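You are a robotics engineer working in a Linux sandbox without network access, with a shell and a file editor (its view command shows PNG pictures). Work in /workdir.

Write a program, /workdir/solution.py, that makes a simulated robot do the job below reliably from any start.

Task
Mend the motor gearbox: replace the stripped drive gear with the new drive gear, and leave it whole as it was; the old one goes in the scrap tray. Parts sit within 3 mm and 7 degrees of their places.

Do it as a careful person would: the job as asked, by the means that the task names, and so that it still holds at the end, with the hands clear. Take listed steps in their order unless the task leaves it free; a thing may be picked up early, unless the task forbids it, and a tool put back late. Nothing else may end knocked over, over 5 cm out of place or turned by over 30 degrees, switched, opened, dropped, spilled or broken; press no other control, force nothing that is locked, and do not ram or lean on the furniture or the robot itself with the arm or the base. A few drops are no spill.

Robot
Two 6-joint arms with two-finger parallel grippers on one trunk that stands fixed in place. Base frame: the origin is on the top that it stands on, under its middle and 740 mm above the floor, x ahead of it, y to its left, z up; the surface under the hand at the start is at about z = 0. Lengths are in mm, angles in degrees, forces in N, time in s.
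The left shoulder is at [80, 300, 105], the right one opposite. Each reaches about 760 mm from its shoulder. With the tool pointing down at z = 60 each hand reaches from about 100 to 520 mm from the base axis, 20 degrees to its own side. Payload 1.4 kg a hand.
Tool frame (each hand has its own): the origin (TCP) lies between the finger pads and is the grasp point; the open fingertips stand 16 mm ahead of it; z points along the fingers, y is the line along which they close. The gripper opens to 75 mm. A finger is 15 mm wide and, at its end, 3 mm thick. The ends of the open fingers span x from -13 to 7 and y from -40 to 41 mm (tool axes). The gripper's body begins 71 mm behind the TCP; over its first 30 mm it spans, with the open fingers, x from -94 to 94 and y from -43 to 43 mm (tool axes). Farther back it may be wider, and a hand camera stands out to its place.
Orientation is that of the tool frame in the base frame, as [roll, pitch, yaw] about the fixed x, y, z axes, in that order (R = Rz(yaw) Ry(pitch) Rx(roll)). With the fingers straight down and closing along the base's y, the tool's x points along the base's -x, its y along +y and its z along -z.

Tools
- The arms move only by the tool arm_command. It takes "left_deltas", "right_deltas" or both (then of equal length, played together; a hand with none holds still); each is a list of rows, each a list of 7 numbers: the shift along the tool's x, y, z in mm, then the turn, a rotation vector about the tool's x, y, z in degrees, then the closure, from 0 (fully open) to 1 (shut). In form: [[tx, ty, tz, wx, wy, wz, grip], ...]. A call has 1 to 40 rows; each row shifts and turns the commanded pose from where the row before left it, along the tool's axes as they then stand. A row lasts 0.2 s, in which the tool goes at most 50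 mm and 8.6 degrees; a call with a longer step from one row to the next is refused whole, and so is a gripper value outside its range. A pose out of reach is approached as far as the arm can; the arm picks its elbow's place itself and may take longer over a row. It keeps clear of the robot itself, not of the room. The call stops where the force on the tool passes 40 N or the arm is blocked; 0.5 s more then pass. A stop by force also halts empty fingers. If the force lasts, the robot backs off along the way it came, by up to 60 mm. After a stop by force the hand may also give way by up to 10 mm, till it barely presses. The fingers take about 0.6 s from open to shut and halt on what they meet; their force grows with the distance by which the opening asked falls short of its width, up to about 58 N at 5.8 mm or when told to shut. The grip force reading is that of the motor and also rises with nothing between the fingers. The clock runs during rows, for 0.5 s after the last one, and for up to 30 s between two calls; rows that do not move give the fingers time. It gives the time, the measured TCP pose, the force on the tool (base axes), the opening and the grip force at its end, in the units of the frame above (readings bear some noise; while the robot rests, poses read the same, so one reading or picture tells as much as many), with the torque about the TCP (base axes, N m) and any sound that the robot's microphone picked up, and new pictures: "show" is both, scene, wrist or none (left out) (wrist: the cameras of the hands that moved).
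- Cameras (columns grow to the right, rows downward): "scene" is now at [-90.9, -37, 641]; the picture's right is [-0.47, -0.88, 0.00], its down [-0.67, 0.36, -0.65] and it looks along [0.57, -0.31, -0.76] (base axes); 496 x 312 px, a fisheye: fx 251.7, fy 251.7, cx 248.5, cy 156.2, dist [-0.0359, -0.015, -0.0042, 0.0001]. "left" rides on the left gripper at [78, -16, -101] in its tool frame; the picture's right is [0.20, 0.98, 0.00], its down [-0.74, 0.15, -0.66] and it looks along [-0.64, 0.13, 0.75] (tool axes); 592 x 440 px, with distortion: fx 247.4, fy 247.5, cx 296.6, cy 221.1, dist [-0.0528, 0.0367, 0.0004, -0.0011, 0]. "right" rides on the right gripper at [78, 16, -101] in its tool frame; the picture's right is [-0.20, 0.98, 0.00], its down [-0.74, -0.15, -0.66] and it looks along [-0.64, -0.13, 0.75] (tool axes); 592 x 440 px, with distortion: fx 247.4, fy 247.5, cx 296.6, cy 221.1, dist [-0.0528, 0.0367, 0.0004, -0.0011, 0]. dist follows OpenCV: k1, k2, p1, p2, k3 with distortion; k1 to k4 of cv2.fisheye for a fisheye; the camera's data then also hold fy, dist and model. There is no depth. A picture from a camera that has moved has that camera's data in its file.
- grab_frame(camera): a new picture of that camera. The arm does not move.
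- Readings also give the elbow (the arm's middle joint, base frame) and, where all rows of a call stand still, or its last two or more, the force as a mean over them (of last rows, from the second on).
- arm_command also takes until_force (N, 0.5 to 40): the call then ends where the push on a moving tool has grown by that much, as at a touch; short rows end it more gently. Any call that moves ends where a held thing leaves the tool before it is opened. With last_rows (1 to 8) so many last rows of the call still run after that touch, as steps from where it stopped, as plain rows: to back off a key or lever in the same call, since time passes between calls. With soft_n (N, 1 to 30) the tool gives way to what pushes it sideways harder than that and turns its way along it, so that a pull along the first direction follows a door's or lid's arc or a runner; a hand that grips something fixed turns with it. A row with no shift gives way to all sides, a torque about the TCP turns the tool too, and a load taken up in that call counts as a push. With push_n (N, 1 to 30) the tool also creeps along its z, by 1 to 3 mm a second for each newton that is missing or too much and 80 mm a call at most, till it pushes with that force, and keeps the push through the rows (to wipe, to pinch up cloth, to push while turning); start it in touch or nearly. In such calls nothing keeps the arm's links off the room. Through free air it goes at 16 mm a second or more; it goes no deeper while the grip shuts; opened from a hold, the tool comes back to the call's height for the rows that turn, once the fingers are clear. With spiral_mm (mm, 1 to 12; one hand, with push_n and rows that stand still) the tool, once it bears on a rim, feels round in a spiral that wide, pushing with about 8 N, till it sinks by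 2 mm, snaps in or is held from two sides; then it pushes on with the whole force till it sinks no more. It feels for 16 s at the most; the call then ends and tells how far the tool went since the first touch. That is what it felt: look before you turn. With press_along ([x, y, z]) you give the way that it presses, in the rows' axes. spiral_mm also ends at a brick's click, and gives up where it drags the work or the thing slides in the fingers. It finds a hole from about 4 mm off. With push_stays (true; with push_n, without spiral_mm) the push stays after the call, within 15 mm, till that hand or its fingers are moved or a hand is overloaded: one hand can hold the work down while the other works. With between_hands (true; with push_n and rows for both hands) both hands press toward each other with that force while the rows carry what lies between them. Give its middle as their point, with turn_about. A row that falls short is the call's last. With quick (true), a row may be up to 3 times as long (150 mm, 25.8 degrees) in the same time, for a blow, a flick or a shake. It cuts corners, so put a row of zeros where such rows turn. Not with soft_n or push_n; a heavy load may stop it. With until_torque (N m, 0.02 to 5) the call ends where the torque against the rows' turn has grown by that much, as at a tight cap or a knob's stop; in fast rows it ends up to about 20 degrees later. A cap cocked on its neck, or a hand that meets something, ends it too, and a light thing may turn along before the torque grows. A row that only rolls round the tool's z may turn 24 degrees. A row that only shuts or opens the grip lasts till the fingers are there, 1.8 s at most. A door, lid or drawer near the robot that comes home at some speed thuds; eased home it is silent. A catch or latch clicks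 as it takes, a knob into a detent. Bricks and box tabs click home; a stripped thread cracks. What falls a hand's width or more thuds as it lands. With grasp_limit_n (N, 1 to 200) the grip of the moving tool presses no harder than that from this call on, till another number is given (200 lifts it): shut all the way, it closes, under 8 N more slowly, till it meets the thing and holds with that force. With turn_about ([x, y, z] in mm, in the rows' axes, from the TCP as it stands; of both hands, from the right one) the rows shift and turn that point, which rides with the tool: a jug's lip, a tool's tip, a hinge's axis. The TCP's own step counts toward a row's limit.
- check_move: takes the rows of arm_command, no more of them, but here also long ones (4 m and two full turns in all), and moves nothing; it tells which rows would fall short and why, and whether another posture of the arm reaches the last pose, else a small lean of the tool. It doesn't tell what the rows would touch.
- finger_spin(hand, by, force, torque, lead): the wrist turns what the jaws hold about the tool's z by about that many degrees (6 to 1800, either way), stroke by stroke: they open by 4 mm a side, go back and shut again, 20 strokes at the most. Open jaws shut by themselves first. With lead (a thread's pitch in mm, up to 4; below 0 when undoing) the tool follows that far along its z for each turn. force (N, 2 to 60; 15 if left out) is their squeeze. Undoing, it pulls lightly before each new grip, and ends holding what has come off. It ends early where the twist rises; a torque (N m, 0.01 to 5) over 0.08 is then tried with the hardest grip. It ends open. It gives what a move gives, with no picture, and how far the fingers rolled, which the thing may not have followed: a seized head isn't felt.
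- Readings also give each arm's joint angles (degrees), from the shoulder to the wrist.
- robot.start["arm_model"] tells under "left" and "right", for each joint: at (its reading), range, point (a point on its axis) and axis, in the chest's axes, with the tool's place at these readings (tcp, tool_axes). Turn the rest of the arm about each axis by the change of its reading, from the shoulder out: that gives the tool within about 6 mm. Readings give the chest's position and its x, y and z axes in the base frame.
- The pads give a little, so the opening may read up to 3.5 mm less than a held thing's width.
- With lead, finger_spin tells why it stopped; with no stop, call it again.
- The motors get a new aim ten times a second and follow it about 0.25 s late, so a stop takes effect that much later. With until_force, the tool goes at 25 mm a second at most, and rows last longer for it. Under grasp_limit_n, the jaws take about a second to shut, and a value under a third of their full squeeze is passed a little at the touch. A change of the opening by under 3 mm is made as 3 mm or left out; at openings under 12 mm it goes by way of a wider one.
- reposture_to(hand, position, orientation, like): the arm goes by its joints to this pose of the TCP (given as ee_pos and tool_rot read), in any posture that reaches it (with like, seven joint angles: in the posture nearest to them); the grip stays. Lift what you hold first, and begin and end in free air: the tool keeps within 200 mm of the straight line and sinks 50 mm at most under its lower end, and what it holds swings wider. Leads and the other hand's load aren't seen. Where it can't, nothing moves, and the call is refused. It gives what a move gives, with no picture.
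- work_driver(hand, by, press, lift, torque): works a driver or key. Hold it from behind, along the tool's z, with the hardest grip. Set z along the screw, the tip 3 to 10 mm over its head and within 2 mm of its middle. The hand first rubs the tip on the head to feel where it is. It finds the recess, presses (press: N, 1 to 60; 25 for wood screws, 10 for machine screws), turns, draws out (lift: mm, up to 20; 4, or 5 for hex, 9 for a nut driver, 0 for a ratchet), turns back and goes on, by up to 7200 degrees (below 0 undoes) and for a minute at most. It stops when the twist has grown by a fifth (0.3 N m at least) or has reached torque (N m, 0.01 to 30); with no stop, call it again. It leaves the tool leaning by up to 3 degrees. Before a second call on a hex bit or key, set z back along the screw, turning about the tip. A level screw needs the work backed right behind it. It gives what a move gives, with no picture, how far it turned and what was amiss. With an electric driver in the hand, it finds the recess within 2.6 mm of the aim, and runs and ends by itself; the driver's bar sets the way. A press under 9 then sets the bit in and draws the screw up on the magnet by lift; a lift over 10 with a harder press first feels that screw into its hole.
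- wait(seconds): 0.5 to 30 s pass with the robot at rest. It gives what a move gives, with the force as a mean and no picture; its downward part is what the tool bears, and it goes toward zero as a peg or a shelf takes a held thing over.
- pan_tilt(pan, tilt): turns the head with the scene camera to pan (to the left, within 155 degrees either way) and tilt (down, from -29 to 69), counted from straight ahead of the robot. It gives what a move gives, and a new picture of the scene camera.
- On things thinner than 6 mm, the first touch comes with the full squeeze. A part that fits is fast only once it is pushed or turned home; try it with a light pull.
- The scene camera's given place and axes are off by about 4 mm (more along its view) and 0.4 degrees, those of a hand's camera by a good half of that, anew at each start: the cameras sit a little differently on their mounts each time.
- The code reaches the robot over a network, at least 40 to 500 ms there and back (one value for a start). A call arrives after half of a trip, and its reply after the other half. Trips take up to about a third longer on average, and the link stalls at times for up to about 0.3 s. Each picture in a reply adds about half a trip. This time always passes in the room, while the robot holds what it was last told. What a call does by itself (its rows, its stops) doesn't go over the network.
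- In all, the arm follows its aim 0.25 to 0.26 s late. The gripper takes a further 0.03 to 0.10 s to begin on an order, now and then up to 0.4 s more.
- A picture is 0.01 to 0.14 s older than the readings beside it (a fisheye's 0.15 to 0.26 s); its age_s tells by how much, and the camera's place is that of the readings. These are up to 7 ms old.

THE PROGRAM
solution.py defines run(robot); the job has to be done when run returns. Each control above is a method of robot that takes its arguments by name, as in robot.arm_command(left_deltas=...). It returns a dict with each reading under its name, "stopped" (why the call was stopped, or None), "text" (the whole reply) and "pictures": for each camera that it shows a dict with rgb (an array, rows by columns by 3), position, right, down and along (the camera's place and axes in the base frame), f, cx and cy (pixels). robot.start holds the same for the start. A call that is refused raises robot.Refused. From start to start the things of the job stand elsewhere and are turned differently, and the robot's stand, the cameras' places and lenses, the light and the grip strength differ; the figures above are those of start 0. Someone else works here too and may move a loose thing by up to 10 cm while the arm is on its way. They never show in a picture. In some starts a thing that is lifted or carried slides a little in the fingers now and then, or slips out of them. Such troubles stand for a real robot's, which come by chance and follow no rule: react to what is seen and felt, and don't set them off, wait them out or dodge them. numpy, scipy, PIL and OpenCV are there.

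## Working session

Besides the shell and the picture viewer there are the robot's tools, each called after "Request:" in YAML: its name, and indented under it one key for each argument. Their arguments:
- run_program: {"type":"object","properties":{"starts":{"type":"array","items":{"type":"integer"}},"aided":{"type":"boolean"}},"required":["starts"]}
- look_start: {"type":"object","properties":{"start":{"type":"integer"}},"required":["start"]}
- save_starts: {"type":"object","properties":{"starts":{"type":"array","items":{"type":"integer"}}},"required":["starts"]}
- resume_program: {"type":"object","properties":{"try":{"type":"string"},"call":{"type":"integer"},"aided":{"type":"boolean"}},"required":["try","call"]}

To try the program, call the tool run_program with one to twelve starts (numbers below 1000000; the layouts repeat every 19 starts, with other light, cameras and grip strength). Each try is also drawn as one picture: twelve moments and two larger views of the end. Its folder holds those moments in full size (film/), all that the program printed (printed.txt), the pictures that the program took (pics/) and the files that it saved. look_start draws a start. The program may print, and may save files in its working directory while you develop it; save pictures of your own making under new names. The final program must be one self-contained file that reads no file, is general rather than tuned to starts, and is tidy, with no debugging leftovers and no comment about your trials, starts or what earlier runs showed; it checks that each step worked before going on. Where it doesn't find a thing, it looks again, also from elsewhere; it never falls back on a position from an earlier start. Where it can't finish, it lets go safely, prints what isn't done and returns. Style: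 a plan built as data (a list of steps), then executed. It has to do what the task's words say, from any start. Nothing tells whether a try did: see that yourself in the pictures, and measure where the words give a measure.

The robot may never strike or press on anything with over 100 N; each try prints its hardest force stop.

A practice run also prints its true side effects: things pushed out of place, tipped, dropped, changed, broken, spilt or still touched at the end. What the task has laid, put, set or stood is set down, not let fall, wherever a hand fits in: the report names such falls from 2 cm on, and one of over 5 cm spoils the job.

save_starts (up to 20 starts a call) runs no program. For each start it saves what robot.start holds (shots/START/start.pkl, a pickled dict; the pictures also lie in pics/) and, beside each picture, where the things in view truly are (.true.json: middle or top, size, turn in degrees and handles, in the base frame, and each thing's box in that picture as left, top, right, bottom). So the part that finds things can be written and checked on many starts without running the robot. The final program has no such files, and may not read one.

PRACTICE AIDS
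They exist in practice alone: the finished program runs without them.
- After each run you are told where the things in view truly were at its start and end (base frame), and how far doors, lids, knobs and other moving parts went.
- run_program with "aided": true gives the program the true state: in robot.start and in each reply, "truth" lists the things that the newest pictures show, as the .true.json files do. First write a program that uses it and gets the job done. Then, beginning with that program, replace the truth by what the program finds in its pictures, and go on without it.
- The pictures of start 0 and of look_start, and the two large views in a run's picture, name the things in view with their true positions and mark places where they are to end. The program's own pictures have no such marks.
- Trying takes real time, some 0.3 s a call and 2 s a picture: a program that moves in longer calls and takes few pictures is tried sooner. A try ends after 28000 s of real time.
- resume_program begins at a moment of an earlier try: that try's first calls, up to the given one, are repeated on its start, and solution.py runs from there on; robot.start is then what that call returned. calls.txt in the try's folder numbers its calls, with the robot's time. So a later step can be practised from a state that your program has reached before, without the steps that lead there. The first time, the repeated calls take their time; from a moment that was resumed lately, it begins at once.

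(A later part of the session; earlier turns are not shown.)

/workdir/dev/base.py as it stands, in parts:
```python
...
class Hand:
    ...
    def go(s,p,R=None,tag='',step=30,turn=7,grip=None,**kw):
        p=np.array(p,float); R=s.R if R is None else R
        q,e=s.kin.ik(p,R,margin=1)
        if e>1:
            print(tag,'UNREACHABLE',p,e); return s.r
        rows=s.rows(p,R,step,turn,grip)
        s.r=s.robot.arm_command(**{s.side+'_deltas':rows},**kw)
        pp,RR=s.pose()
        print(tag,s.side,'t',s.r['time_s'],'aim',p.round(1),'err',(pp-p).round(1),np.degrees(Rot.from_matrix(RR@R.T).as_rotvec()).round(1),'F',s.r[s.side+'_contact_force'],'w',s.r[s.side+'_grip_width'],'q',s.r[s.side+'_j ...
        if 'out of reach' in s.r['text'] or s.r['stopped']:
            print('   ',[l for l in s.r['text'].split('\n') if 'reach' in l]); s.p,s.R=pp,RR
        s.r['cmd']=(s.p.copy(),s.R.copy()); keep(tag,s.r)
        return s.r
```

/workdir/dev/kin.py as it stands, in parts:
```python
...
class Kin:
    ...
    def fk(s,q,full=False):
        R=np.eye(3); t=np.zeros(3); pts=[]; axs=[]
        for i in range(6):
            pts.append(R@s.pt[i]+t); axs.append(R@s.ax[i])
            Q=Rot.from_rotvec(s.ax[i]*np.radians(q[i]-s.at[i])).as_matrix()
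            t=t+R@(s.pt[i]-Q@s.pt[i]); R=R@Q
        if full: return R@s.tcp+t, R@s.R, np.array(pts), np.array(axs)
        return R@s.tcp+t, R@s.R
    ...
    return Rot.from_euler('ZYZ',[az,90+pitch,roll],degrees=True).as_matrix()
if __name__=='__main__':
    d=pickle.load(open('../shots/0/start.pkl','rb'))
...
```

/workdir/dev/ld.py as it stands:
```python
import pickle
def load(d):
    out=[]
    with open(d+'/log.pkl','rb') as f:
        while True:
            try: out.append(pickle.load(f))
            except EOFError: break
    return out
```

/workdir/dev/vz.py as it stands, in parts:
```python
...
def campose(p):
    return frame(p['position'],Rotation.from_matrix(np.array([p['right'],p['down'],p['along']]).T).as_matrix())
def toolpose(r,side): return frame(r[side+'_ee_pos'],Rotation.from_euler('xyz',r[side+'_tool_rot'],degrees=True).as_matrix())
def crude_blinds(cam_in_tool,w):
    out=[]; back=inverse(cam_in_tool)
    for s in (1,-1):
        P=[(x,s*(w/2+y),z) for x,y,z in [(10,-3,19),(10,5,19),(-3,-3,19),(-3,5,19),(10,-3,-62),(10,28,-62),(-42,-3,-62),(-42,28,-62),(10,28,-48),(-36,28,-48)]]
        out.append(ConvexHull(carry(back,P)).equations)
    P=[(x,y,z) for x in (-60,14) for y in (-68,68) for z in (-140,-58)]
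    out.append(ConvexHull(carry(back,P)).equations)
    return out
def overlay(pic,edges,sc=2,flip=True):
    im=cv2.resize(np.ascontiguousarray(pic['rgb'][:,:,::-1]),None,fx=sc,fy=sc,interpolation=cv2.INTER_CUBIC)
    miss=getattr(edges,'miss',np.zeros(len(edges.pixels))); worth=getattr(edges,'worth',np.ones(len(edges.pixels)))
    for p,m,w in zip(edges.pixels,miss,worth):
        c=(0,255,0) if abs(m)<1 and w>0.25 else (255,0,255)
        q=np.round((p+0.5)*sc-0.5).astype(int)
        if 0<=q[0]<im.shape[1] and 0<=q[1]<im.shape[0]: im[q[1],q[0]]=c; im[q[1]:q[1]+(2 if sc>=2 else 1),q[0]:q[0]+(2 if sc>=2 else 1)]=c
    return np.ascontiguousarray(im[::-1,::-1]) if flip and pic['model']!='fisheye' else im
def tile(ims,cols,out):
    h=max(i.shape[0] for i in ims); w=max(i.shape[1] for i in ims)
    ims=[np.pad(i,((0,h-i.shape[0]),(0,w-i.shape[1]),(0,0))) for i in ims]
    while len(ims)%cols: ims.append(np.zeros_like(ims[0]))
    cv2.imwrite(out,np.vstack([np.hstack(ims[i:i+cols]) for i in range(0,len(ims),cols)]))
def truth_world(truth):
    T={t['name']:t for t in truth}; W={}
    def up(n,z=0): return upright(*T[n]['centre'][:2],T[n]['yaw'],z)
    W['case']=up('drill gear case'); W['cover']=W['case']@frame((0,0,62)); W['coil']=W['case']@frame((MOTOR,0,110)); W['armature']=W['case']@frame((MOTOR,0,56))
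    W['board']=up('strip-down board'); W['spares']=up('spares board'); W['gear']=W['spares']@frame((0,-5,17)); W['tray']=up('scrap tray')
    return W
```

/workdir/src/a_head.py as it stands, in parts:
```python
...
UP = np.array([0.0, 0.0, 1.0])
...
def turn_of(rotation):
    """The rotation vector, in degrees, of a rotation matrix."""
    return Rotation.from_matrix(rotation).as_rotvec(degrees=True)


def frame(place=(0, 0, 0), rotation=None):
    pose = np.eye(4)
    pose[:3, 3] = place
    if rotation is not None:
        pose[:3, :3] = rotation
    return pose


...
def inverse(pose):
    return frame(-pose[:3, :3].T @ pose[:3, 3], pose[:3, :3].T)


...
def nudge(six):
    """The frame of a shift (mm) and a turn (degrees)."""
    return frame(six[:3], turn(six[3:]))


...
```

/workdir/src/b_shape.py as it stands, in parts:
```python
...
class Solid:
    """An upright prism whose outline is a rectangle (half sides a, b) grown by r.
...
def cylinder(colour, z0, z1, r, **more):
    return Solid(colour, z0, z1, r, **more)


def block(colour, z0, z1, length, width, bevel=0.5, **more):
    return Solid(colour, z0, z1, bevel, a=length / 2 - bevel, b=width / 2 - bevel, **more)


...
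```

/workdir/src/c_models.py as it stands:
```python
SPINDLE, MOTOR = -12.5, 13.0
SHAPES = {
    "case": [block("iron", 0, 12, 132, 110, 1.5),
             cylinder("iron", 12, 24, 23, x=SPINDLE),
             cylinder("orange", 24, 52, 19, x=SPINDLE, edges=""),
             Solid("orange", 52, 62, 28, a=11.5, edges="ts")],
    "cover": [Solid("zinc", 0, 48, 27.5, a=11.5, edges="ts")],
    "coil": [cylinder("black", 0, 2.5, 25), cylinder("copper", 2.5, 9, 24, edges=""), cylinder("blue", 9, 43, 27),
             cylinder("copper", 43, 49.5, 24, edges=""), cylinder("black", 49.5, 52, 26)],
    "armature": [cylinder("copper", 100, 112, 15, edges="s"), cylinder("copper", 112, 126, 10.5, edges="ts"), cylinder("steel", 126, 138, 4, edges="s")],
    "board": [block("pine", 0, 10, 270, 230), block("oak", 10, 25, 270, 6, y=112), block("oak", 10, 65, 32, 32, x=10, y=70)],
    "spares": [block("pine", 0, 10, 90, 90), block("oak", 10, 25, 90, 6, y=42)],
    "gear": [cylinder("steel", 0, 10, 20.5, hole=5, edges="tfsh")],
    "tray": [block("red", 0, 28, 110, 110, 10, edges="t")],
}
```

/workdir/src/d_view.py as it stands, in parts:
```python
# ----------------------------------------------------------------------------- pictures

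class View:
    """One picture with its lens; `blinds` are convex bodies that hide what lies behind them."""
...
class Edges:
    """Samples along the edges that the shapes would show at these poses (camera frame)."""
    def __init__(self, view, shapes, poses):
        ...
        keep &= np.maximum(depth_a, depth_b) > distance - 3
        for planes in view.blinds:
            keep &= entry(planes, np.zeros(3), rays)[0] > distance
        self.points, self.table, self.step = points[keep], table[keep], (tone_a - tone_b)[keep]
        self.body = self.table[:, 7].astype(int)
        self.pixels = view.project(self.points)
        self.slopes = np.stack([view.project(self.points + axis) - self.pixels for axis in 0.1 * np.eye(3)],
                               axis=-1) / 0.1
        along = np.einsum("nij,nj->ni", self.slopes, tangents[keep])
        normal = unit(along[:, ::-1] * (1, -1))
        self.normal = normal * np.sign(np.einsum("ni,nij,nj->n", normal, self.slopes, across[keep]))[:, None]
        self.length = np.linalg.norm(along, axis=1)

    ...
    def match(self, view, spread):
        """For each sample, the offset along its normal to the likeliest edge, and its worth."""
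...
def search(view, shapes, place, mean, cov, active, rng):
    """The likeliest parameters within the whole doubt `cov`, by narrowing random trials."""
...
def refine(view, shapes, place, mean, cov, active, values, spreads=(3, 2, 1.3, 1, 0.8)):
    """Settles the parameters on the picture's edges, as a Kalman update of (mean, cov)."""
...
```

```bash
cd /workdir; python3 - <<'E'
import re
for l in open('runs/004_start0/printed.txt'):
    if l.startswith('CHECK'):
        a=l.split(); pitch,z,r0,rm=map(int,a[1:5])
        m=re.search(r'\(row (\d+): ([^;]*); short by ([\d.]+)',l)
        if m: print(pitch,z,'rmin',round(r0-(int(m[1])-1)*10+float(m[3])),m[2][:22],end=' | ')
        else: print(pitch,z,'ok',end=' | ')
        if z==250: print()
E
cd dev; cat > ba.py <<'E'
from vz import *
import pickle
class Img: pass
def raw(shapes):
    return np.array([[*s.centre,*s.half,s.r,s.z0,s.z1,s.hole] for sh in shapes for s in sh])
def bundle(imgs,build,par,free,objs,iters=(3,2,1.3,1,0.8,0.8),lens=False,verbose=True):
    """imgs: .pic .view .cam (4x4) .bodies [(shape name, obj key, offset name or None)], objs: key -> dict(pose, basis(6xk), sigma, x)
       build(par) -> (SHAPES, offsets)"""
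    free=list(free); keys=list(objs); oi={}; n=len(free)
    for k in keys: oi[k]=n; n+=objs[k]['basis'].shape[1]; objs[k].setdefault('x',np.zeros(objs[k]['basis'].shape[1]))
    lk={}
    if lens:
        for im in imgs:
            if im.lens not in lk: lk[im.lens]=n; n+=3
    ng=n; par0=dict(par)
    def opose(k,dx=0): o=objs[k]; return o['pose']@nudge(o['basis']@(o['x']+dx))
    for spread in iters:
        SH,OF=build(par); dS=[]
        for f in free:
            q=dict(par); q[f]+=0.01; dS.append(build(q))
        H=np.zeros((ng,ng)); g=np.zeros(ng); keepers=[]; tot=0; cnt=0
        for im in imgs:
            shapes=[SH[b[0]] for b in im.bodies]; back=inverse(im.cam)
            def poses_(OF=OF,key=None,dx=0): return [(inverse(im.mount) if b[1] in im.held else back)@opose(b[1],dx if b[1]==key else 0)@(OF[b[2]] if b[2] else np.eye(4)) for b in im.bodies]
            poses=poses_(); e=Edges(im.view,shapes,poses); off,worth=e.match(im.view,spread); N=len(off)
            G=np.einsum('ni,nij->nj',e.normal,e.slopes)
            J=np.zeros((N,ng)); 
            heldb=np.array([b[1] in im.held for b in im.bodies])[e.body]
            Jc=-np.c_[G,np.radians(np.cross(e.points,G))]*(~heldb)[:,None]
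            def dpose(new):
                D=np.array([a@inverse(b) for a,b in zip(new,poses)])[e.body]
                return np.einsum('nj,nj->n',G,np.einsum('nij,nj->ni',D[:,:3,:3],e.points)+D[:,:3,3]-e.points)/0.01
            for k in set(b[1] for b in im.bodies):
                m=objs[k]['basis'].shape[1]
                for j in range(m): J[:,oi[k]+j]=dpose(poses_(key=k,dx=0.01*np.eye(m)[j]))
            R0=raw(shapes); start=np.cumsum([0]+[len(s) for s in shapes]); si=start[e.body]+e.table[:,8].astype(int); t=e.table
            Gl=np.einsum('nj,njk->nk',G,np.array(poses)[e.body][:,:3,:3]); out=np.c_[np.cos(t[:,2]),np.sin(t[:,2])]; zf=(t[:,5]-R0[si,5])/(R0[si,6]-R0[si,5]); go=(Gl[:,:2]*out).sum(1)
            D=np.c_[Gl[:,0],Gl[:,1],Gl[:,0]*t[:,0],Gl[:,1]*t[:,1],go*(t[:,6]!=2),Gl[:,2]*(1-zf),Gl[:,2]*zf,go*(t[:,6]==2)]
            for j,(S2,O2) in enumerate(dS):
                dr=(raw([S2[b[0]] for b in im.bodies])-R0)/0.01
                if np.abs(dr).max()>1e-6: J[:,j]+=(D*dr[si]).sum(1)
                if any(np.abs(O2[k]-OF[k]).max()>1e-9 for k in OF): J[:,j]+=dpose(poses_(O2))
            if lens:
                J[:,lk[im.lens]]=(e.normal*(e.pixels-im.view.centre)).sum(1)/im.view.focal[0]; J[:,lk[im.lens]+1:lk[im.lens]+3]=e.normal
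            _,line=np.unique(t[:,6:9]@(1,1000,10),return_inverse=True)
            share=e.length/(4+np.bincount(line,e.length)[line]/12)
            w=share*worth/(1+(off/(0.9*spread))**2)**2/0.25
            Hc=Jc.T@(Jc*w[:,None])+np.diag([0.02]*3+[0.3]*3); Hx=Jc.T@(J*w[:,None]); gc=Jc.T@(w*off); Hi=np.linalg.inv(Hc)
            H+=J.T@(J*w[:,None])-Hx.T@Hi@Hx; g+=J.T@(w*off)-Hx.T@Hi@gc; keepers.append((Hi,Hx,gc))
            e.miss,e.worth,e.weight=off,worth,w; im.edges=e; im.cov=Hi; im.info=Hc; im.gain=np.linalg.norm(G,axis=1); tot+=(w*off**2).sum(); cnt+=w.sum()
        for j,f in enumerate(free): H[j,j]+=1/4; g[j]+=(par0[f]-par[f])/4
        for k in keys:
            o=objs[k]; m=len(o['x']); s=slice(oi[k],oi[k]+m); H[s,s]+=np.diag(1/o['sigma']**2); g[s]-=o['x']/o['sigma']**2
        for k in lk: H[lk[k]:lk[k]+3,lk[k]:lk[k]+3]+=np.eye(3)*0.2
        C=np.linalg.inv(H); d=C@g
        for j,f in enumerate(free): par[f]+=d[j]
        for k in keys: objs[k]['x']=objs[k]['x']+d[oi[k]:oi[k]+len(objs[k]['x'])]
        for im,(Hi,Hx,gc) in zip(imgs,keepers):
            im.cam=im.cam@nudge(Hi@(gc-Hx@d))
            if lens: im.view.focal=im.view.focal+d[lk[im.lens]]; im.view.centre=im.view.centre+d[lk[im.lens]+1:lk[im.lens]+3]
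        if verbose: print('spread',spread,'rms',round(np.sqrt(tot/cnt),3),'weight',round(cnt))
    if verbose:
        print(', '.join(f'{f}={par[f]:.2f}±{np.sqrt(C[j,j]):.2f}' for j,f in enumerate(free)))
        for k in lk:
            im=[i for i in imgs if i.lens==k][0]; print(k,im.view.focal,im.view.centre,np.sqrt(np.diag(C)[lk[k]:lk[k]+3]))
    return par
def report(imgs,build,par):
    SH,_=build(par); acc={}
    for im in imgs:
        e=im.edges
        for i in range(len(e.miss)):
            t=e.table[i]; k=(im.bodies[int(t[7])][0],int(t[8]),'tfhs'[int(t[6])]); acc.setdefault(k,[]).append((e.miss[i],e.worth[i],e.length[i]))
    for k in sorted(acc):
        a=np.array(acc[k]); ok=(np.abs(a[:,0])<1)&(a[:,1]>0.25)
        print(k,'n',len(a),'ok %.2f'%np.average(ok,weights=a[:,2]),'rms %.2f'%np.sqrt(np.mean(a[ok,0]**2)) if ok.any() else '',end=' | ')
    print()
FLAT=np.eye(6)[:,[0,1,5]]
E
cat > ba1.py <<'E'
from ba import *
par=dict(ph=12,pl=132,pw=110,sp=-12.5,colr=23,colh=24,orr=28,ora=11.5,cz=62,cr=27.5,ca=11.5,mo=13,f0r=25,f0h=2.5,b0=9,b1=43,br=27,f1=49.5,f1r=26,bore=18.5,wr=15,comr=10.5,comz=126,shr=4,
 bh=10,rh=25,rw=6,blx=9,bly=69,blw=30,blh=65,blr=5.5,sh=10,srw=6,gr=20.5,gh=5,gy=-5,py=-80,p1=-90,p2=-30,p3=30,p4=90,pr1=12,pr2=6.5,pr3=10.5,pr4=11,pz=16,tr=10,tw=110)
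def build(p):
    P=type('P',(),p)
    S={"case":[block("iron",0,P.ph,P.pl,P.pw,1.5),cylinder("iron",P.ph,P.colh,P.colr,x=P.sp),cylinder("orange",P.colh,52,19,x=P.sp,edges=""),Solid("orange",52,P.cz,P.orr,a=P.ora,edges="ts")],
    "cover":[Solid("zinc",P.cz-62,48,P.cr,a=P.ca,edges="ts")],
    "coil":[cylinder("black",0,P.f0h,P.f0r),cylinder("copper",P.f0h,P.b0,24,edges=""),cylinder("blue",P.b0,P.b1,P.br),cylinder("copper",P.b1,P.f1,24,edges=""),cylinder("black",P.f1,52,P.f1r,hole=P.bore,edges='tfsh')],
    "armature":[cylinder("copper",100,112,P.wr,edges="s"),cylinder("copper",112,P.comz,P.comr,edges="ts"),cylinder("steel",P.comz,138,P.shr,edges="s")],
    "board":[block("pine",0,P.bh,270,230),block("oak",P.bh,P.rh,270,P.rw,y=115-P.rw/2),block("oak",P.bh,P.blh,P.blw,P.blw,x=P.blx,y=P.bly),cylinder("oak",P.blh-1,P.blh+.01,P.blr+1,x=P.blx,y=P.bly,hole=P.blr,edges='h')]+[cylinder('oak',P.bh,P.pz,p['pr%d'%i],x=p['p%d'%i],y=P.py) for i in (1,2,3,4)],
    "spares":[block("pine",0,P.sh,90,90),block("oak",P.sh,25,90,P.srw,y=45-P.srw/2)],
    "gear":[cylinder("steel",0,10,P.gr,hole=P.gh,edges="tfsh")],
    "tray":[block("red",0,28,P.tw,P.tw,P.tr,edges="t")]}
    return S,dict(cover=frame((0,0,62)),coil=frame((P.mo,0,110)),armature=frame((P.mo,0,56)),gear=frame((0,P.gy,17)))
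if __name__=='__main__':
    imgs=[]; objs={}; rng=np.random.default_rng(0); SH,OF=build(par)
    for run in ('003_start2','004_start0','004_start5','004_start14'):
        L=load('../runs/'+run); W=truth_world(L[4][1]['truth']); last={}
        for k in ('case','board','spares','tray'): objs[run+k]=dict(pose=W[k],basis=FLAT,sigma=np.array([.3,.3,.3]))
        for i,(tag,r) in enumerate(L):
            if tag in('start','leaf','fing'): continue
            for side,p in r['pictures'].items():
                im=Img(); im.run,im.i,im.tag,im.side,im.r,im.pic=run,i,tag,side,r,p; im.lens=run+side; im.held=()
                C=campose(p); T=toolpose(r,side); M=inverse(T)@C; im.mount=M; im.view=View(p,crude_blinds(M,r[side+'_grip_width']))
                im.bodies=[('case',run+'case',None),('cover',run+'case','cover'),('coil',run+'case','coil'),('armature',run+'case','armature'),('board',run+'board',None),('spares',run+'spares',None),('gear',run+'spares','gear'),('tray',run+'tray',None)]
                Ws=[objs[b[1]]['pose']@(OF[b[2]] if b[2] else np.eye(4)) for b in im.bodies]; shapes=[SH[b[0]] for b in im.bodies]
                place=lambda x:(lambda b:[b@w for w in Ws])(inverse(T@nudge(x)@M))
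                m=last.get(side,np.zeros(6)); cov=np.diag([8,8,8,2.5,2.5,2.5] if side not in last else [6,6,6,1,1,1])**2.
                f=refine(im.view,shapes,place,m,cov,range(6),search(im.view,shapes,place,m,cov,range(6),rng))
                q=f.found@f.shown/f.shown.sum()
                if q<0.4: print('bad',run,i,q); continue
                last[side]=f.values; im.cam=T@nudge(f.values)@M; imgs.append(im)
    free=[k for k in par if k not in ('pl','pw')]
    bundle(imgs,build,par,free,objs,iters=(3,3,2,2,1.3,1,0.8,0.8))
    report(imgs,build,par)
    bundle(imgs,build,par,free,objs,iters=(1,0.8,0.8),lens=True)
    pickle.dump((imgs,par,objs),open('/tmp/ba1.pkl','wb')) if 0 else None
    pickle.dump([(im.run,im.i,im.tag,im.side,{k:v for k,v in im.r.items() if k!='pictures'},campose(im.pic),im.cam,im.cov) for im in imgs],open('ba1.pkl','wb'))
    for k in objs: print(k,objs[k]['x'])
    sel=[imgs[i] for i in (3,15,17,20,23,24)]
    tile([overlay(im.pic,im.edges,2)[150:,250:900] for im in sel],3,'/tmp/a.png')
E
time python3 ba1.py
```

```text
100 25 rmin 140 the arm would meet the | 100 70 rmin 110 the arm would meet the | 100 110 ok | 90 25 rmin 161 the arm would meet the | 90 70 rmin 136 the arm would meet the | 90 110 ok | 90 150 rmin 104 joint 4 at its end (1  | 80 25 rmin 184 the arm would meet the | 80 70 rmin 161 the arm would meet the | 80 110 rmin 108 the arm would meet the | 80 150 ok | 80 200 rmin 156 joint 4 at its end (1  | 70 25 rmin 201 the arm would meet the | 70 70 rmin 186 the arm would meet the | 70 110 rmin 144 the arm would meet the | 70 150 ok | 70 200 rmin 108 joint 4 at its end (1  | 70 250 rmin 201 joint 4 at its end (1  | 
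60 25 rmin 206 the arm would meet the | 60 70 rmin 211 the arm would meet the | 60 110 rmin 181 the arm would meet the | 60 150 ok | 60 200 ok | 60 250 rmin 128 joint 4 at its end (1  | 
50 25 rmin 199 the arm would meet the | 50 70 rmin 218 the arm would meet the | 50 110 rmin 210 the arm would meet the | 50 150 rmin 149 the arm would meet the | 50 200 ok | 50 250 ok | 
40 25 rmin 195 the arm would meet the | 40 70 rmin 218 the arm would meet the | 40 110 rmin 220 the arm would meet the | 40 150 rmin 194 the arm would meet the | 40 200 ok | 40 250 ok | 
30 25 rmin 221 joint 3 at its end (1  | 30 70 rmin 199 the arm would meet the | 30 110 rmin 223 the arm would meet the | 30 150 rmin 215 the arm would meet the | 30 200 ok | 30 250 ok | 
spread 3 rms 0.905 weight 53931
spread 3 rms 0.693 weight 60941
spread 2 rms 0.481 weight 59396
spread 2 rms 0.461 weight 60336
spread 1.3 rms 0.366 weight 55138
spread 1 rms 0.312 weight 51645
spread 0.8 rms 0.27 weight 48350
spread 0.8 rms 0.266 weight 48708
ph=14.87±0.04, sp=-13.17±0.05, colr=26.27±0.04, colh=25.22±0.09, orr=27.84±0.08, ora=12.81±0.07, cz=61.36±0.07, cr=28.38±0.07, ca=12.60±0.09, mo=13.21±0.04, f0r=25.77±0.03, f0h=5.38±0.03, b0=9.37±0.04, b1=44.66±0.03, br=26.64±0.03, f1=48.02±0.04, f1r=25.72±0.04, bore=19.33±0.05, wr=15.24±0.07, comr=10.80±0.03, comz=125.37±0.04, shr=3.86±0.04, bh=8.44±0.05, rh=23.74±0.06, rw=7.76±0.03, blx=7.83±0.09, bly=61.96±0.06, blw=28.94±0.05, blh=64.21±0.08, blr=5.48±0.07, sh=8.98±0.03, srw=7.43±0.04, gr=21.28±0.03, gh=4.98±0.03, gy=-4.59±0.04, py=-77.93±0.09, p1=-93.38±0.18, p2=-29.31±0.17, p3=29.61±0.20, p4=94.05±0.22, pr1=10.15±0.12, pr2=6.19±0.08, pr3=9.27±0.11, pr4=8.92±0.12, pz=14.89±0.12, tr=11.76±0.39, tw=109.16±0.12
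('armature', 0, 's') n 240 ok 0.89 rms 0.52 | ('armature', 1, 's') n 858 ok 0.99 rms 0.21 | ('armature', 1, 't') n 4482 ok 0.93 rms 0.35 | ('armature', 2, 's') n 810 ok 0.77 rms 0.32 | ('board', 0, 'f') n 1609 ok 0.80 rms 0.33 | ('board', 0, 's') n 384 ok 0.94 rms 0.37 | ('board', 0, 't') n 3853 ok 0.93 rms 0.25 | ('board', 1, 'f') n 2553 ok 0.95 rms 0.20 | ('board', 1, 's') n 988 ok 0.96 rms 0.22 | ('board', 1, 't') n 6014 ok 0.99 rms 0.19 | ('board', 2, 'f') n 1454 ok 0.80 rms 0.32 | ('board', 2, 's') n 2272 ok 0.83 rms 0.26 | ('board', 2, 't') n 2772 ok 0.79 rms 0.31 | ('board', 3, 'h') n 1333 ok 0.89 rms 0.30 | ('board', 4, 'f') n 584 ok 0.44 rms 0.52 | ('board', 4, 's') n 75 ok 0.28 rms 0.68 | ('board', 4, 't') n 1360 ok 0.22 rms 0.59 | ('board', 5, 'f') n 304 ok 0.38 rms 0.51 | ('board', 5, 's') n 97 ok 0.39 rms 0.48 | ('board', 5, 't') n 671 ok 0.34 rms 0.57 | ('board', 6, 'f') n 363 ok 0.30 rms 0.61 | ('board', 6, 's') n 76 ok 0.35 rms 0.50 | ('board', 6, 't') n 885 ok 0.22 rms 0.53 | ('board', 7, 'f') n 331 ok 0.33 rms 0.55 | ('board', 7, 's') n 66 ok 0.52 rms 0.61 | ('board', 7, 't') n 722 ok 0.37 rms 0.52 | ('case', 0, 'f') n 3853 ok 0.35 rms 0.62 | ('case', 0, 's') n 1470 ok 0.97 rms 0.31 | ('case', 0, 't') n 7347 ok 0.87 rms 0.33 | ('case', 1, 'f') n 2797 ok 0.77 rms 0.36 | ('case', 1, 's') n 357 ok 0.52 rms 0.70 | ('case', 1, 't') n 3886 ok 0.47 rms 0.56 | ('case', 3, 's') n 153 ok 0.90 rms 0.65 | ('case', 3, 't') n 1554 ok 1.00 rms 0.31 | ('coil', 0, 'f') n 2784 ok 0.95 rms 0.34 | ('coil', 0, 's') n 116 ok 0.92 rms 0.40 | ('coil', 0, 't') n 2997 ok 0.86 rms 0.29 | ('coil', 2, 'f') n 2845 ok 0.90 rms 0.49 | ('coil', 2, 's') n 992 ok 0.91 rms 0.52 | ('coil', 2, 't') n 3176 ok 0.80 rms 0.40 | ('coil', 4, 'f') n 2580 ok 0.67 rms 0.50 | ('coil', 4, 'h') n 3814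 ok 0.88 rms 0.44 | ('coil', 4, 's') n 116 ok 0.89 rms 0.34 | ('coil', 4, 't') n 4384 ok 0.72 rms 0.36 | ('cover', 0, 's') n 1726 ok 0.78 rms 0.39 | ('cover', 0, 't') n 3755 ok 0.66 rms 0.65 | ('gear', 0, 'f') n 2732 ok 0.13 rms 0.53 | ('gear', 0, 'h') n 6212 ok 1.00 rms 0.24 | ('gear', 0, 's') n 121 ok 0.59 rms 0.62 | ('gear', 0, 't') n 6223 ok 0.77 rms 0.41 | ('spares', 0, 'f') n 3449 ok 0.83 rms 0.47 | ('spares', 0, 's') n 756 ok 0.78 rms 0.40 | ('spares', 0, 't') n 5372 ok 0.96 rms 0.24 | ('spares', 1, 'f') n 1882 ok 0.97 rms 0.29 | ('spares', 1, 's') n 1499 ok 0.98 rms 0.22 | ('spares', 1, 't') n 3861 ok 0.96 rms 0.35 | ('tray', 0, 't') n 5468 ok 0.69 rms 0.33 | 
spread 1 rms 0.3 weight 52388
spread 0.8 rms 0.262 weight 49162
spread 0.8 rms 0.261 weight 49197
ph=14.91±0.04, sp=-13.25±0.05, colr=26.27±0.04, colh=25.25±0.09, orr=27.70±0.09, ora=12.76±0.07, cz=61.37±0.07, cr=28.33±0.07, ca=12.49±0.09, mo=13.20±0.04, f0r=25.59±0.03, f0h=5.40±0.03, b0=9.39±0.04, b1=44.60±0.03, br=26.50±0.04, f1=47.90±0.04, f1r=25.59±0.04, bore=19.31±0.05, wr=15.18±0.07, comr=10.75±0.03, comz=125.16±0.04, shr=3.85±0.04, bh=8.43±0.05, rh=23.79±0.06, rw=7.79±0.03, blx=7.69±0.09, bly=61.96±0.06, blw=28.99±0.05, blh=64.20±0.08, blr=5.48±0.07, sh=8.98±0.03, srw=7.32±0.04, gr=21.28±0.03, gh=4.98±0.03, gy=-4.52±0.04, py=-77.54±0.09, p1=-93.67±0.19, p2=-28.93±0.17, p3=30.25±0.21, p4=94.62±0.21, pr1=10.13±0.13, pr2=6.18±0.09, pr3=9.28±0.11, pr4=8.92±0.11, pz=15.00±0.12, tr=12.12±0.39, tw=109.33±0.13
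003_start2left [246.11 246.21] [296.08 219.93] [0.51 0.32 0.49]
003_start2right [247.38 247.48] [296.28 220.37] [0.43 0.29 0.46]
004_start0left [247.28 247.38] [295.96 219.13] [0.34 0.22 0.27]
004_start0right [247.37 247.47] [297.01 220.63] [0.41 0.28 0.45]
004_start5left [246.3 246.4] [296.12 218.55] [0.3  0.19 0.25]
004_start5right [246.64 246.74] [296.4  219.87] [0.4  0.22 0.35]
004_start14left [246.31 246.41] [295.85 219.03] [0.27 0.18 0.25]
004_start14right [247.41 247.51] [296.57 220.61] [0.41 0.29 0.45]
003_start2case [-0.12  0.    0.28]
003_start2board [-0.06  0.16  0.47]
003_start2spares [ 0.17 -0.14  0.49]
003_start2tray [-0.01  0.09 -0.06]
004_start0case [0.27 0.2  0.16]
004_start0board [-0.67 -0.3  -0.16]
004_start0spares [ 0.38  0.28 -0.45]
004_start0tray [-0.06 -0.16  0.31]
004_start5case [-0.36 -0.29  0.33]
004_start5board [-0.27  0.05 -0.32]
004_start5spares [ 0.63 -0.04  0.14]
004_start5tray [0.06 0.11 0.18]
004_start14case [0.12 0.73 0.41]
004_start14board [-0.15 -0.35  0.39]
004_start14spares [0.44 0.16 0.13]
004_start14tray [-0.13 -0.47 -0.08]
real	2m40.397s
user	4m51.837s
sys	0m9.196s
```

View /tmp/a.png

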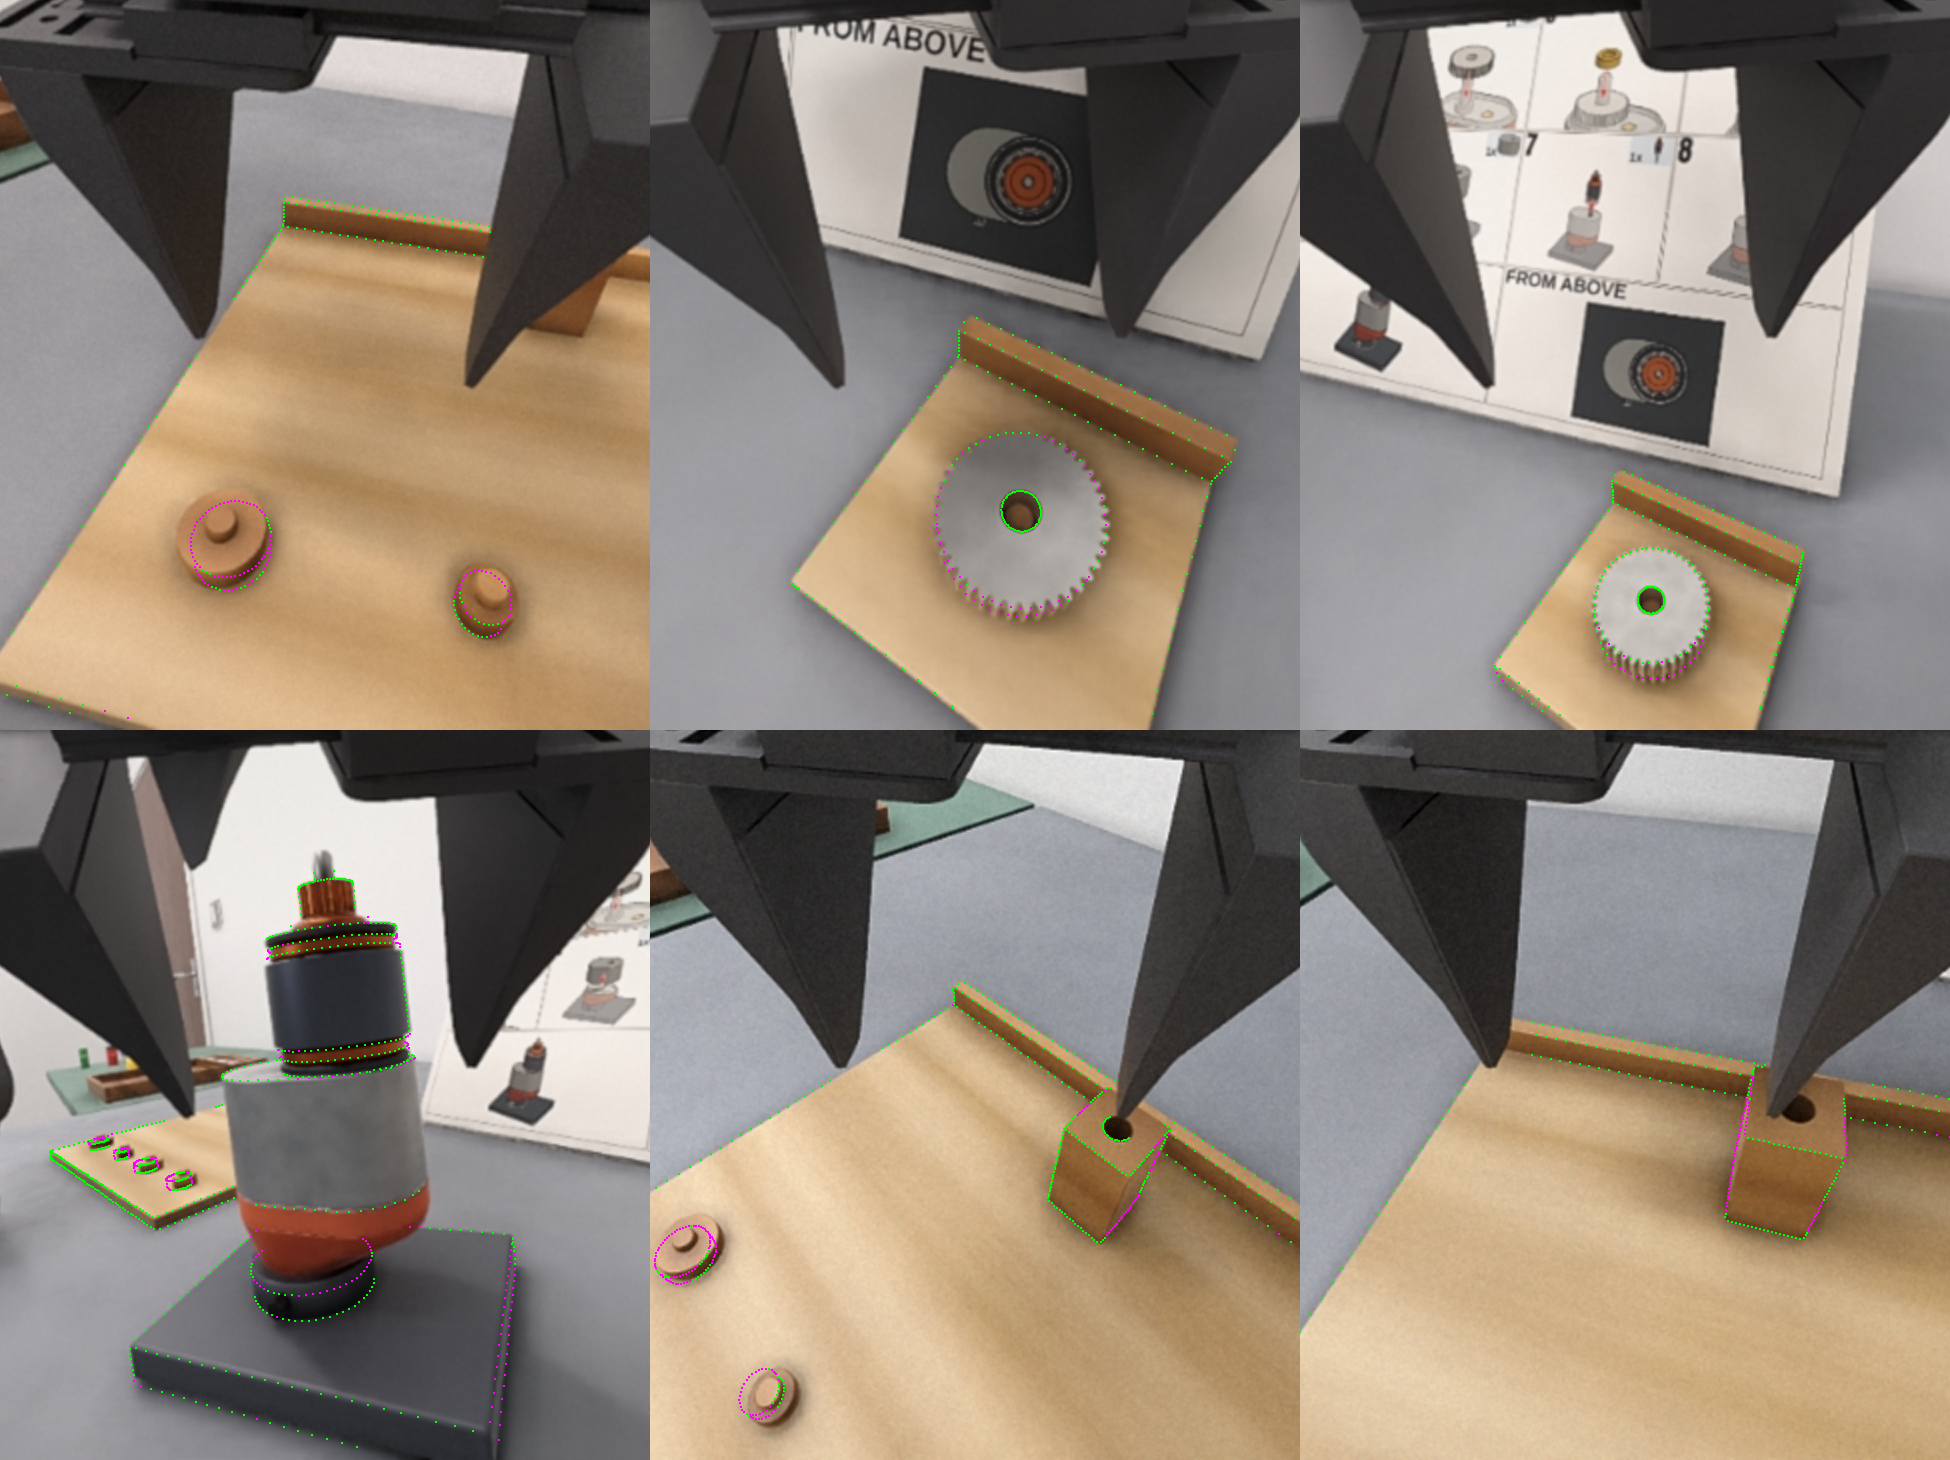

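```bash
cd /workdir/dev; export OMP_NUM_THREADS=1; cat > /tmp/k.py <<'E'
import sys; sys.path.insert(0,'/workdir/dev')
from vz import *; import pickle
from kin import Kin
from scipy.optimize import least_squares
D=pickle.load(open('ba1.pkl','rb'))
st=pickle.load(open('../shots/0/start.pkl','rb'))
MN={'left':frame((78,-16,-99.5),Rotation.from_euler('xyz',[-41.05,0,78.28],degrees=True).as_matrix()),'right':frame((78,16,-99.5),Rotation.from_euler('xyz',[-41.05,0,101.72],degrees=True).as_matrix())}
idx=[0,1,3,4,5,6]
for run in ('003_start2','004_start0','004_start5','004_start14'):
  st=pickle.load(open('../shots/%s/start.pkl'%run.split('start')[1],'rb'))
  for side in ('left','right'):
    K=Kin(st['arm_model'][side],np.array(st['chest position'])); S=[d for d in D if d[0]==run and d[3]==side]
    def fkf(q): p,R=K.fk(q); return frame(p,R)
    Q=[np.array(d[4][side+'_joint angles'])[idx] for d in S]; T=[toolpose(d[4],side) for d in S]
    def grav(q):
        p,R,pts,axs=K.fk(q,True)
        m=[(pts[1]+pts[2])/2,(pts[2]+pts[3])/2,pts[4],p-R[:,2]*100]; w=[1.3,1.0,0.6,0.8]; first=[1,2,3,5]
        return np.array([sum(wi*9.81e-3*np.cross(mi-pts[j],-UP)@axs[j] for mi,wi,f in zip(m,w,first) if f>=j) for j in range(6)])
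    Gv=[grav(q) for q in Q]
    def errs(x):
        out=[]
        for d,q,t,g in zip(S,Q,T,Gv):
            dq=x[:6].copy(); dq[1:4]+=x[12:15]*g[1:4]
            tt=fkf(q+dq)@inverse(fkf(q))@t
            E=inverse(tt@MN[side]@nudge(x[6:12]))@d[6]; out.append(np.r_[E[:3,3],turn_of(E[:3,:3])])
        return np.array(out)
    Ls=[np.linalg.cholesky(np.linalg.inv(d[7]*4+np.diag([.3,.3,.3,.1,.1,.1])**2)).T for d in S]
    f=lambda x:np.r_[np.concatenate([l@e for l,e in zip(Ls,errs(x))]),x[:6]/3,x[6:9]/2,x[9:12]/.3,x[12:]/.3]
    s=least_squares(f,np.zeros(15)); x=s.x
    print(run,side,'dq',x[:6],'mount',x[6:12],'flex',x[12:],'rms',errs(x).std(0))
    if run=='004_start0':
        print(' fk-read',np.array([fkf(q)[:3,3]-t[:3,3] for q,t in zip(Q,T)]).std(0))
        for d,e,q,t in zip(S,errs(x),Q,T):
            # joint space residual
            p,R,pts,axs=K.fk(q,True); c=d[6]; J=np.vstack([np.radians(np.cross(axs,c[:3,3]-pts)).T,axs.T]); ew=np.r_[c[:3,:3]@e[:3],c[:3,:3]@e[3:]]
            print('  ',d[1],d[2],q,'world',ew,'joint',np.linalg.solve(J,ew),'camread',(inverse(t)@d[5])[:3,3])
E
python3 /tmp/k.py
```

```text
003_start2 left dq [-0.15  0.98  0.37 -4.97 -3.31  0.44] mount [ -0.79 -10.84 -22.62   2.26   0.79   0.84] flex [-0.   -0.45  1.05] rms [8.2  1.64 1.22 0.33 0.47 0.41]
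003_start2 right dq [ 0.02  0.34  2.24 -1.83  2.35 -0.33] mount [ 7.18  1.45 -3.61 -0.28  0.06 -0.43] flex [-0.03 -0.34 -0.49] rms [0.78 0.53 1.33 0.21 0.08 0.12]
004_start0 left dq [ 4.22 -5.57  6.19 -4.7   3.73  5.03] mount [ 5.78  7.2   1.52  1.37 -1.1  -1.19] flex [ 0.38 -0.52  0.83] rms [7.15 3.46 2.41 0.61 0.4  0.62]
 fk-read [0.2  0.21 0.19]
   1 board [-32.4  -2.6 105.7  74.7  90.3   0.9] world [-8.28 14.33 -0.78 -1.57 -0.87  0.19] joint [-4.22  0.2   0.12 -0.22 -1.94 -3.97] camread [ 78.25 -16.49 -99.64]
   2 board [-29.    6.4 103.4  68.7  90.2 -25.5] world [-14.71  16.26  -6.5   -1.86  -2.06   0.4 ] joint [-4.88 -1.46  2.23 -1.69 -2.74 -4.41] camread [ 78.04 -16.87 -99.57]
   3 board [-38.3 -12.8 128.4  52.7  87.8  24.1] world [-4.49 16.17  3.8  -1.33  0.12 -0.2 ] joint [-4.27  2.12 -2.02  0.98 -1.86 -4.18] camread [ 78.9  -16.43 -99.08]
   4 board [-32.8 -27.5 129.4  49.1  90.6   0.4] world [-6.92 12.83  2.38 -0.19  1.02  0.1 ] joint [-4.27  1.01 -0.93  0.84 -1.68 -3.84] camread [ 78.97 -16.72 -99.89]
   5 board [-33.  -11.3  97.7  73.7  89.9   0.1] world [-7.9  16.17 -0.8  -0.48 -0.27 -0.07] joint [-4.6   0.42 -0.11 -0.26 -2.11 -4.2 ] camread [ 78.63 -16.52 -99.54]
   6 board [-32.8  -7.8  90.2  68.5  90.2  -0.2] world [-3.48 13.94 -1.86  1.17  0.98  0.45] joint [-2.48  0.93 -0.4  -0.36  0.33 -2.51] camread [ 78.9  -16.61 -99.63]
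   7 board [-31.2 -12.3 106.7  70.9  85.6 -17. ] world [-9.54 14.1  -1.67 -0.68 -0.86  0.12] joint [-4.71 -0.36  0.42 -0.12 -2.15 -4.19] camread [ 78.5  -16.77 -99.37]
   8 gb [ 32.   -8.1 103.2  70.7  89.9  -0.2] world [-3.53 -2.18  0.45 -0.86  0.49 -0.04] joint [ 0.48 -0.42  0.35  0.02 -0.85  0.67] camread [ 78.25 -16.85 -99.3 ]
   9 gb [ 32.1   4.7 103.8  66.2  90.    0. ] world [-2.52  0.09 -0.22 -1.64  0.52  0.11] joint [-0.26 -0.73  0.85 -0.55 -1.67  0.01] camread [ 77.99 -16.46 -99.33]
   10 gb [ 41.2 -10.  115.3  52.8 101.4  26.7] world [ 0.59 -6.66  3.12  0.77  1.73  0.15] joint [ 0.77  2.32 -2.24  1.94 -0.18  1.08] camread [ 78.54 -16.46 -99.47]
   11 gb [ 23.2 -10.6 113.7  54.6  78.4 -26.3] world [-3.14  2.28 -2.27 -1.24 -0.96 -0.19] joint [-0.47 -1.78  1.6  -1.12 -0.95 -0.33] camread [ 78.52 -16.6  -99.54]
   12 gb [ 32.  -21.3 117.5  44.2  89.6   0. ] world [-0.6  -1.84  0.74  1.05 -0.44  0.07] joint [ 1.11  0.26 -0.46  0.38  1.62  0.19] camread [ 78.56 -16.51 -99.68]
   13 gb [32.1 -9.1 88.7 70.3 89.9 -0.1] world [-0.88 -2.04 -0.88  0.06 -0.58 -0.23] joint [ 0.76 -0.24  0.3  -0.51  0.58  0.27] camread [ 78.17 -16.39 -99.29]
   14 gb [32.4  6.3 71.5 73.9 90.2  0.2] world [-0.03  2.72 -3.38 -0.48 -1.06 -0.35] joint [-0.27 -1.42  2.21 -1.95 -0.16 -0.62] camread [ 78.82 -16.52 -99.37]
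   15 gb [ 36.5  -6.8  87.5  73.7  91.6 -20.6] world [-2.47  0.11 -3.65 -0.91 -0.43 -0.36] joint [ 0.22 -1.26  1.77 -1.39 -0.49  0.08] camread [ 78.35 -16.31 -99.44]
   16 step [ 32.7 -10.6 106.8  58.9  90.6   0.2] world [-2.   -1.6  -0.14 -0.03 -0.   -0.39] joint [ 0.67 -0.15  0.15 -0.02  0.1   0.27] camread [ 78.93 -16.28 -99.3 ]
   18 step [ 32.5 -10.5 106.8  58.8  90.3   0.2] world [-2.22 -2.02 -0.02 -0.06 -0.06 -0.3 ] joint [ 0.75 -0.19  0.14 -0.03  0.17  0.41] camread [ 78.74 -16.6  -99.45]
   20 step [ 32.5 -10.1 106.7  58.9  90.3   0.2] world [-1.92 -1.68 -0.43 -0.11 -0.11 -0.31] joint [ 0.64 -0.23  0.26 -0.18  0.11  0.31] camread [ 78.31 -16.38 -99.15]
   23 step [ 32.3 -10.2 106.8  58.8  90.2   0.1] world [-2.1  -2.38 -0.08  0.   -0.05 -0.21] joint [ 0.79 -0.11  0.1  -0.03  0.27  0.51] camread [ 78.48 -16.93 -99.42]
   24 step [ 32.3 -10.4 106.8  58.8  90.2   0.1] world [-2.11 -2.15 -0.1  -0.11 -0.09 -0.27] joint [ 0.74 -0.2   0.16 -0.09  0.16  0.44] camread [ 78.54 -16.77 -99.36]
   25 step [ 32.3 -10.7 107.   58.8  90.2   0.1] world [-2.   -1.96  0.11 -0.05  0.04 -0.26] joint [ 0.68 -0.1   0.06  0.05  0.12  0.41] camread [ 78.57 -16.27 -99.59]
   26 step [ 32.3 -10.7 107.   58.8  90.2   0.1] world [-2.28 -1.8  -0.22 -0.11 -0.09 -0.27] joint [ 0.69 -0.27  0.24 -0.11  0.13  0.4 ] camread [ 78.65 -16.35 -99.52]
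   28 step [ 31.8 -10.7 107.   58.8  90.   -0.2] world [-2.1  -1.92 -0.3  -0.07 -0.13 -0.21] joint [ 0.69 -0.24  0.23 -0.13  0.21  0.44] camread [ 78.64 -16.8  -99.15]
   30 step [ 31.1 -10.7 106.9  58.8  89.7  -0.8] world [-1.75 -1.61 -0.17 -0.08 -0.13 -0.26] joint [ 0.61 -0.22  0.18 -0.12  0.15  0.31] camread [ 78.18 -16.48 -99.27]
   33 step [ 31.5 -10.7 107.   58.8  89.8  -0.7] world [-1.13 -0.75 -0.2  -0.09 -0.05 -0.04] joint [ 0.27 -0.19  0.18 -0.09  0.05  0.23] camread [ 78.89 -16.22 -99.16]
   34 step [ 31.9 -10.7 107.   58.8  89.8  -0.3] world [-1.23 -0.98 -0.12 -0.15 -0.09 -0.02] joint [ 0.31 -0.22  0.18 -0.12  0.04  0.3 ] camread [ 78.2  -16.54 -99.47]
   35 step [ 32.4 -10.7 107.   58.8  89.8   0. ] world [-1.57 -1.58 -0.05 -0.14 -0.07 -0.06] joint [ 0.48 -0.19  0.14 -0.09  0.1   0.41] camread [ 78.5  -16.77 -99.22]
   36 step [ 32.2 -10.7 107.   58.8  89.8   0. ] world [-1.83 -1.84  0.06 -0.15 -0.06 -0.17] joint [ 0.59 -0.18  0.12 -0.06  0.09  0.42] camread [ 78.43 -16.75 -99.19]
   38 step [ 32.2 -10.7 107.   58.8  89.8   0. ] world [-1.96 -1.79 -0.21 -0.14 -0.08 -0.16] joint [ 0.6  -0.24  0.22 -0.13  0.11  0.43] camread [ 78.54 -16.49 -99.35]
   40 step [ 32.3 -10.7 106.2  59.4  89.8   0. ] world [-1.86 -1.65 -0.36 -0.13 -0.09 -0.09] joint [ 0.55 -0.25  0.26 -0.16  0.14  0.44] camread [ 78.53 -16.8  -99.23]
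   43 step [ 32.1 -10.7 106.2  59.3  89.8   0. ] world [-2.2  -1.54 -0.3  -0.12 -0.1  -0.29] joint [ 0.63 -0.3   0.28 -0.13  0.1   0.34] camread [ 78.68 -16.15 -99.41]
   44 step [ 32.2 -10.7 106.4  59.2  89.8   0. ] world [-1.92 -1.9  -0.31 -0.13 -0.07 -0.27] joint [ 0.65 -0.19  0.21 -0.14  0.1   0.38] camread [ 78.67 -16.43 -98.97]
   45 step [ 32.2 -10.7 107.1  58.7  89.8   0. ] world [-1.7  -1.56 -0.24 -0.13 -0.04 -0.17] joint [ 0.52 -0.19  0.19 -0.11  0.07  0.36] camread [ 78.69 -16.3  -98.98]
   46 step [ 32.2 -10.7 107.1  58.8  89.8   0. ] world [-1.7  -1.74 -0.32 -0.13 -0.04 -0.17] joint [ 0.56 -0.17  0.2  -0.13  0.08  0.39] camread [ 78.69 -16.3  -98.98]
004_start0 right dq [-0.14  1.22 -1.8   1.05  1.14  1.83] mount [-0.09  2.7  -3.9  -0.34 -0.14 -0.09] flex [0.01 0.14 0.3 ] rms [0.8  0.55 0.27 0.14 0.19 0.08]
 fk-read [0.28 0.22 0.21]
   48 spare [40.9 33.  66.9 79.7 89.7 -0.1] world [-0.74  1.4   0.29 -0.03 -0.06 -0.05] joint [ 0.21  0.08 -0.21  0.1   0.06  0.26] camread [ 77.97  17.44 -99.12]
   49 spare [38.6 32.9 78.1 64.7 89.7 26.7] world [ 0.25  1.25  0.34 -0.35  0.1  -0.1 ] joint [ 0.13  0.38 -0.63  0.55  0.23  0.21] camread [ 78.47  17.7  -99.37]
   50 spare [ 41.3   8.  114.9  27.8  90.5   0.5] world [ 0.24 -0.62 -0.65 -0.02 -0.21 -0.2 ] joint [-0.1  -0.12  0.26 -0.28  0.18  0.01] camread [ 78.63  17.28 -99.57]
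   51 spare [41.2 13.2 84.4 62.3 90.   0. ] world [-0.52  0.24  0.33  0.06 -0.19 -0.17] joint [ 0.06 -0.17  0.09 -0.09  0.16  0.19] camread [ 78.45  17.47 -99.3 ]
   52 gb [52.9 19.8 72.7 67.1 90.   0. ] world [ 0.09 -0.73 -0.32  0.    0.07  0.06] joint [-0.08 -0.11  0.25 -0.09 -0.1  -0.11] camread [ 78.18  17.62 -99.15]
   53 gb [53.  23.3 82.8 53.2 90.   0.2] world [-0.1   0.07  0.41 -0.17 -0.02 -0.05] joint [ 0.04  0.08 -0.18  0.23  0.15  0.04] camread [ 77.97  17.33 -99.34]
   54 gb [ 53.1   7.4 114.1  14.3  90.1   0.2] world [ 0.23 -0.3  -0.74 -0.02 -0.22  0.12] joint [ 0.03 -0.04  0.22 -0.29  0.07 -0.2 ] camread [ 78.68  17.75 -99.36]
   55 gb [53.   6.4 97.4 31.9 90.   0.1] world [ 0.47 -0.3  -0.13  0.03 -0.08  0.21] joint [-0.05 -0.03  0.06 -0.11 -0.15 -0.22] camread [ 78.65  17.05 -99.5 ]
   56 gb [53.  10.3 73.2 56.1 90.  -0.1] world [-1.09 -0.24 -1.18  0.28 -0.26  0.21] joint [ 0.16 -0.57  0.96 -0.77 -0.   -0.06] camread [ 78.75  17.8  -99.33]
004_start5 left dq [-0.18  1.12 -2.93  1.29  0.49 -2.12] mount [ 0.75 -2.02 -0.02  0.27  0.47  0.44] flex [ 0.01  0.39 -0.24] rms [1.37 0.86 0.78 0.15 0.18 0.4 ]
004_start5 right dq [-0.45  2.9  -3.15  2.43  1.54  2.69] mount [-1.48  1.38 -6.28 -0.03  0.24  0.32] flex [-0.06  0.26  0.31] rms [0.92 0.76 0.77 0.26 0.25 0.16]
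004_start14 left dq [-1.1  -0.24 -1.86  0.48 -1.17  0.2 ] mount [-4.14 -0.54 -4.34  0.4   0.18  0.43] flex [0.07 0.35 0.06] rms [1.32 0.75 1.09 0.22 0.17 0.35]
004_start14 right dq [ 0.73  0.45  0.3  -0.75  1.39  1.  ] mount [-1.35  0.48 -3.93  0.04 -0.48 -0.33] flex [-0.06  0.08 -0.1 ] rms [0.78 1.02 0.71 0.29 0.23 0.27]
```

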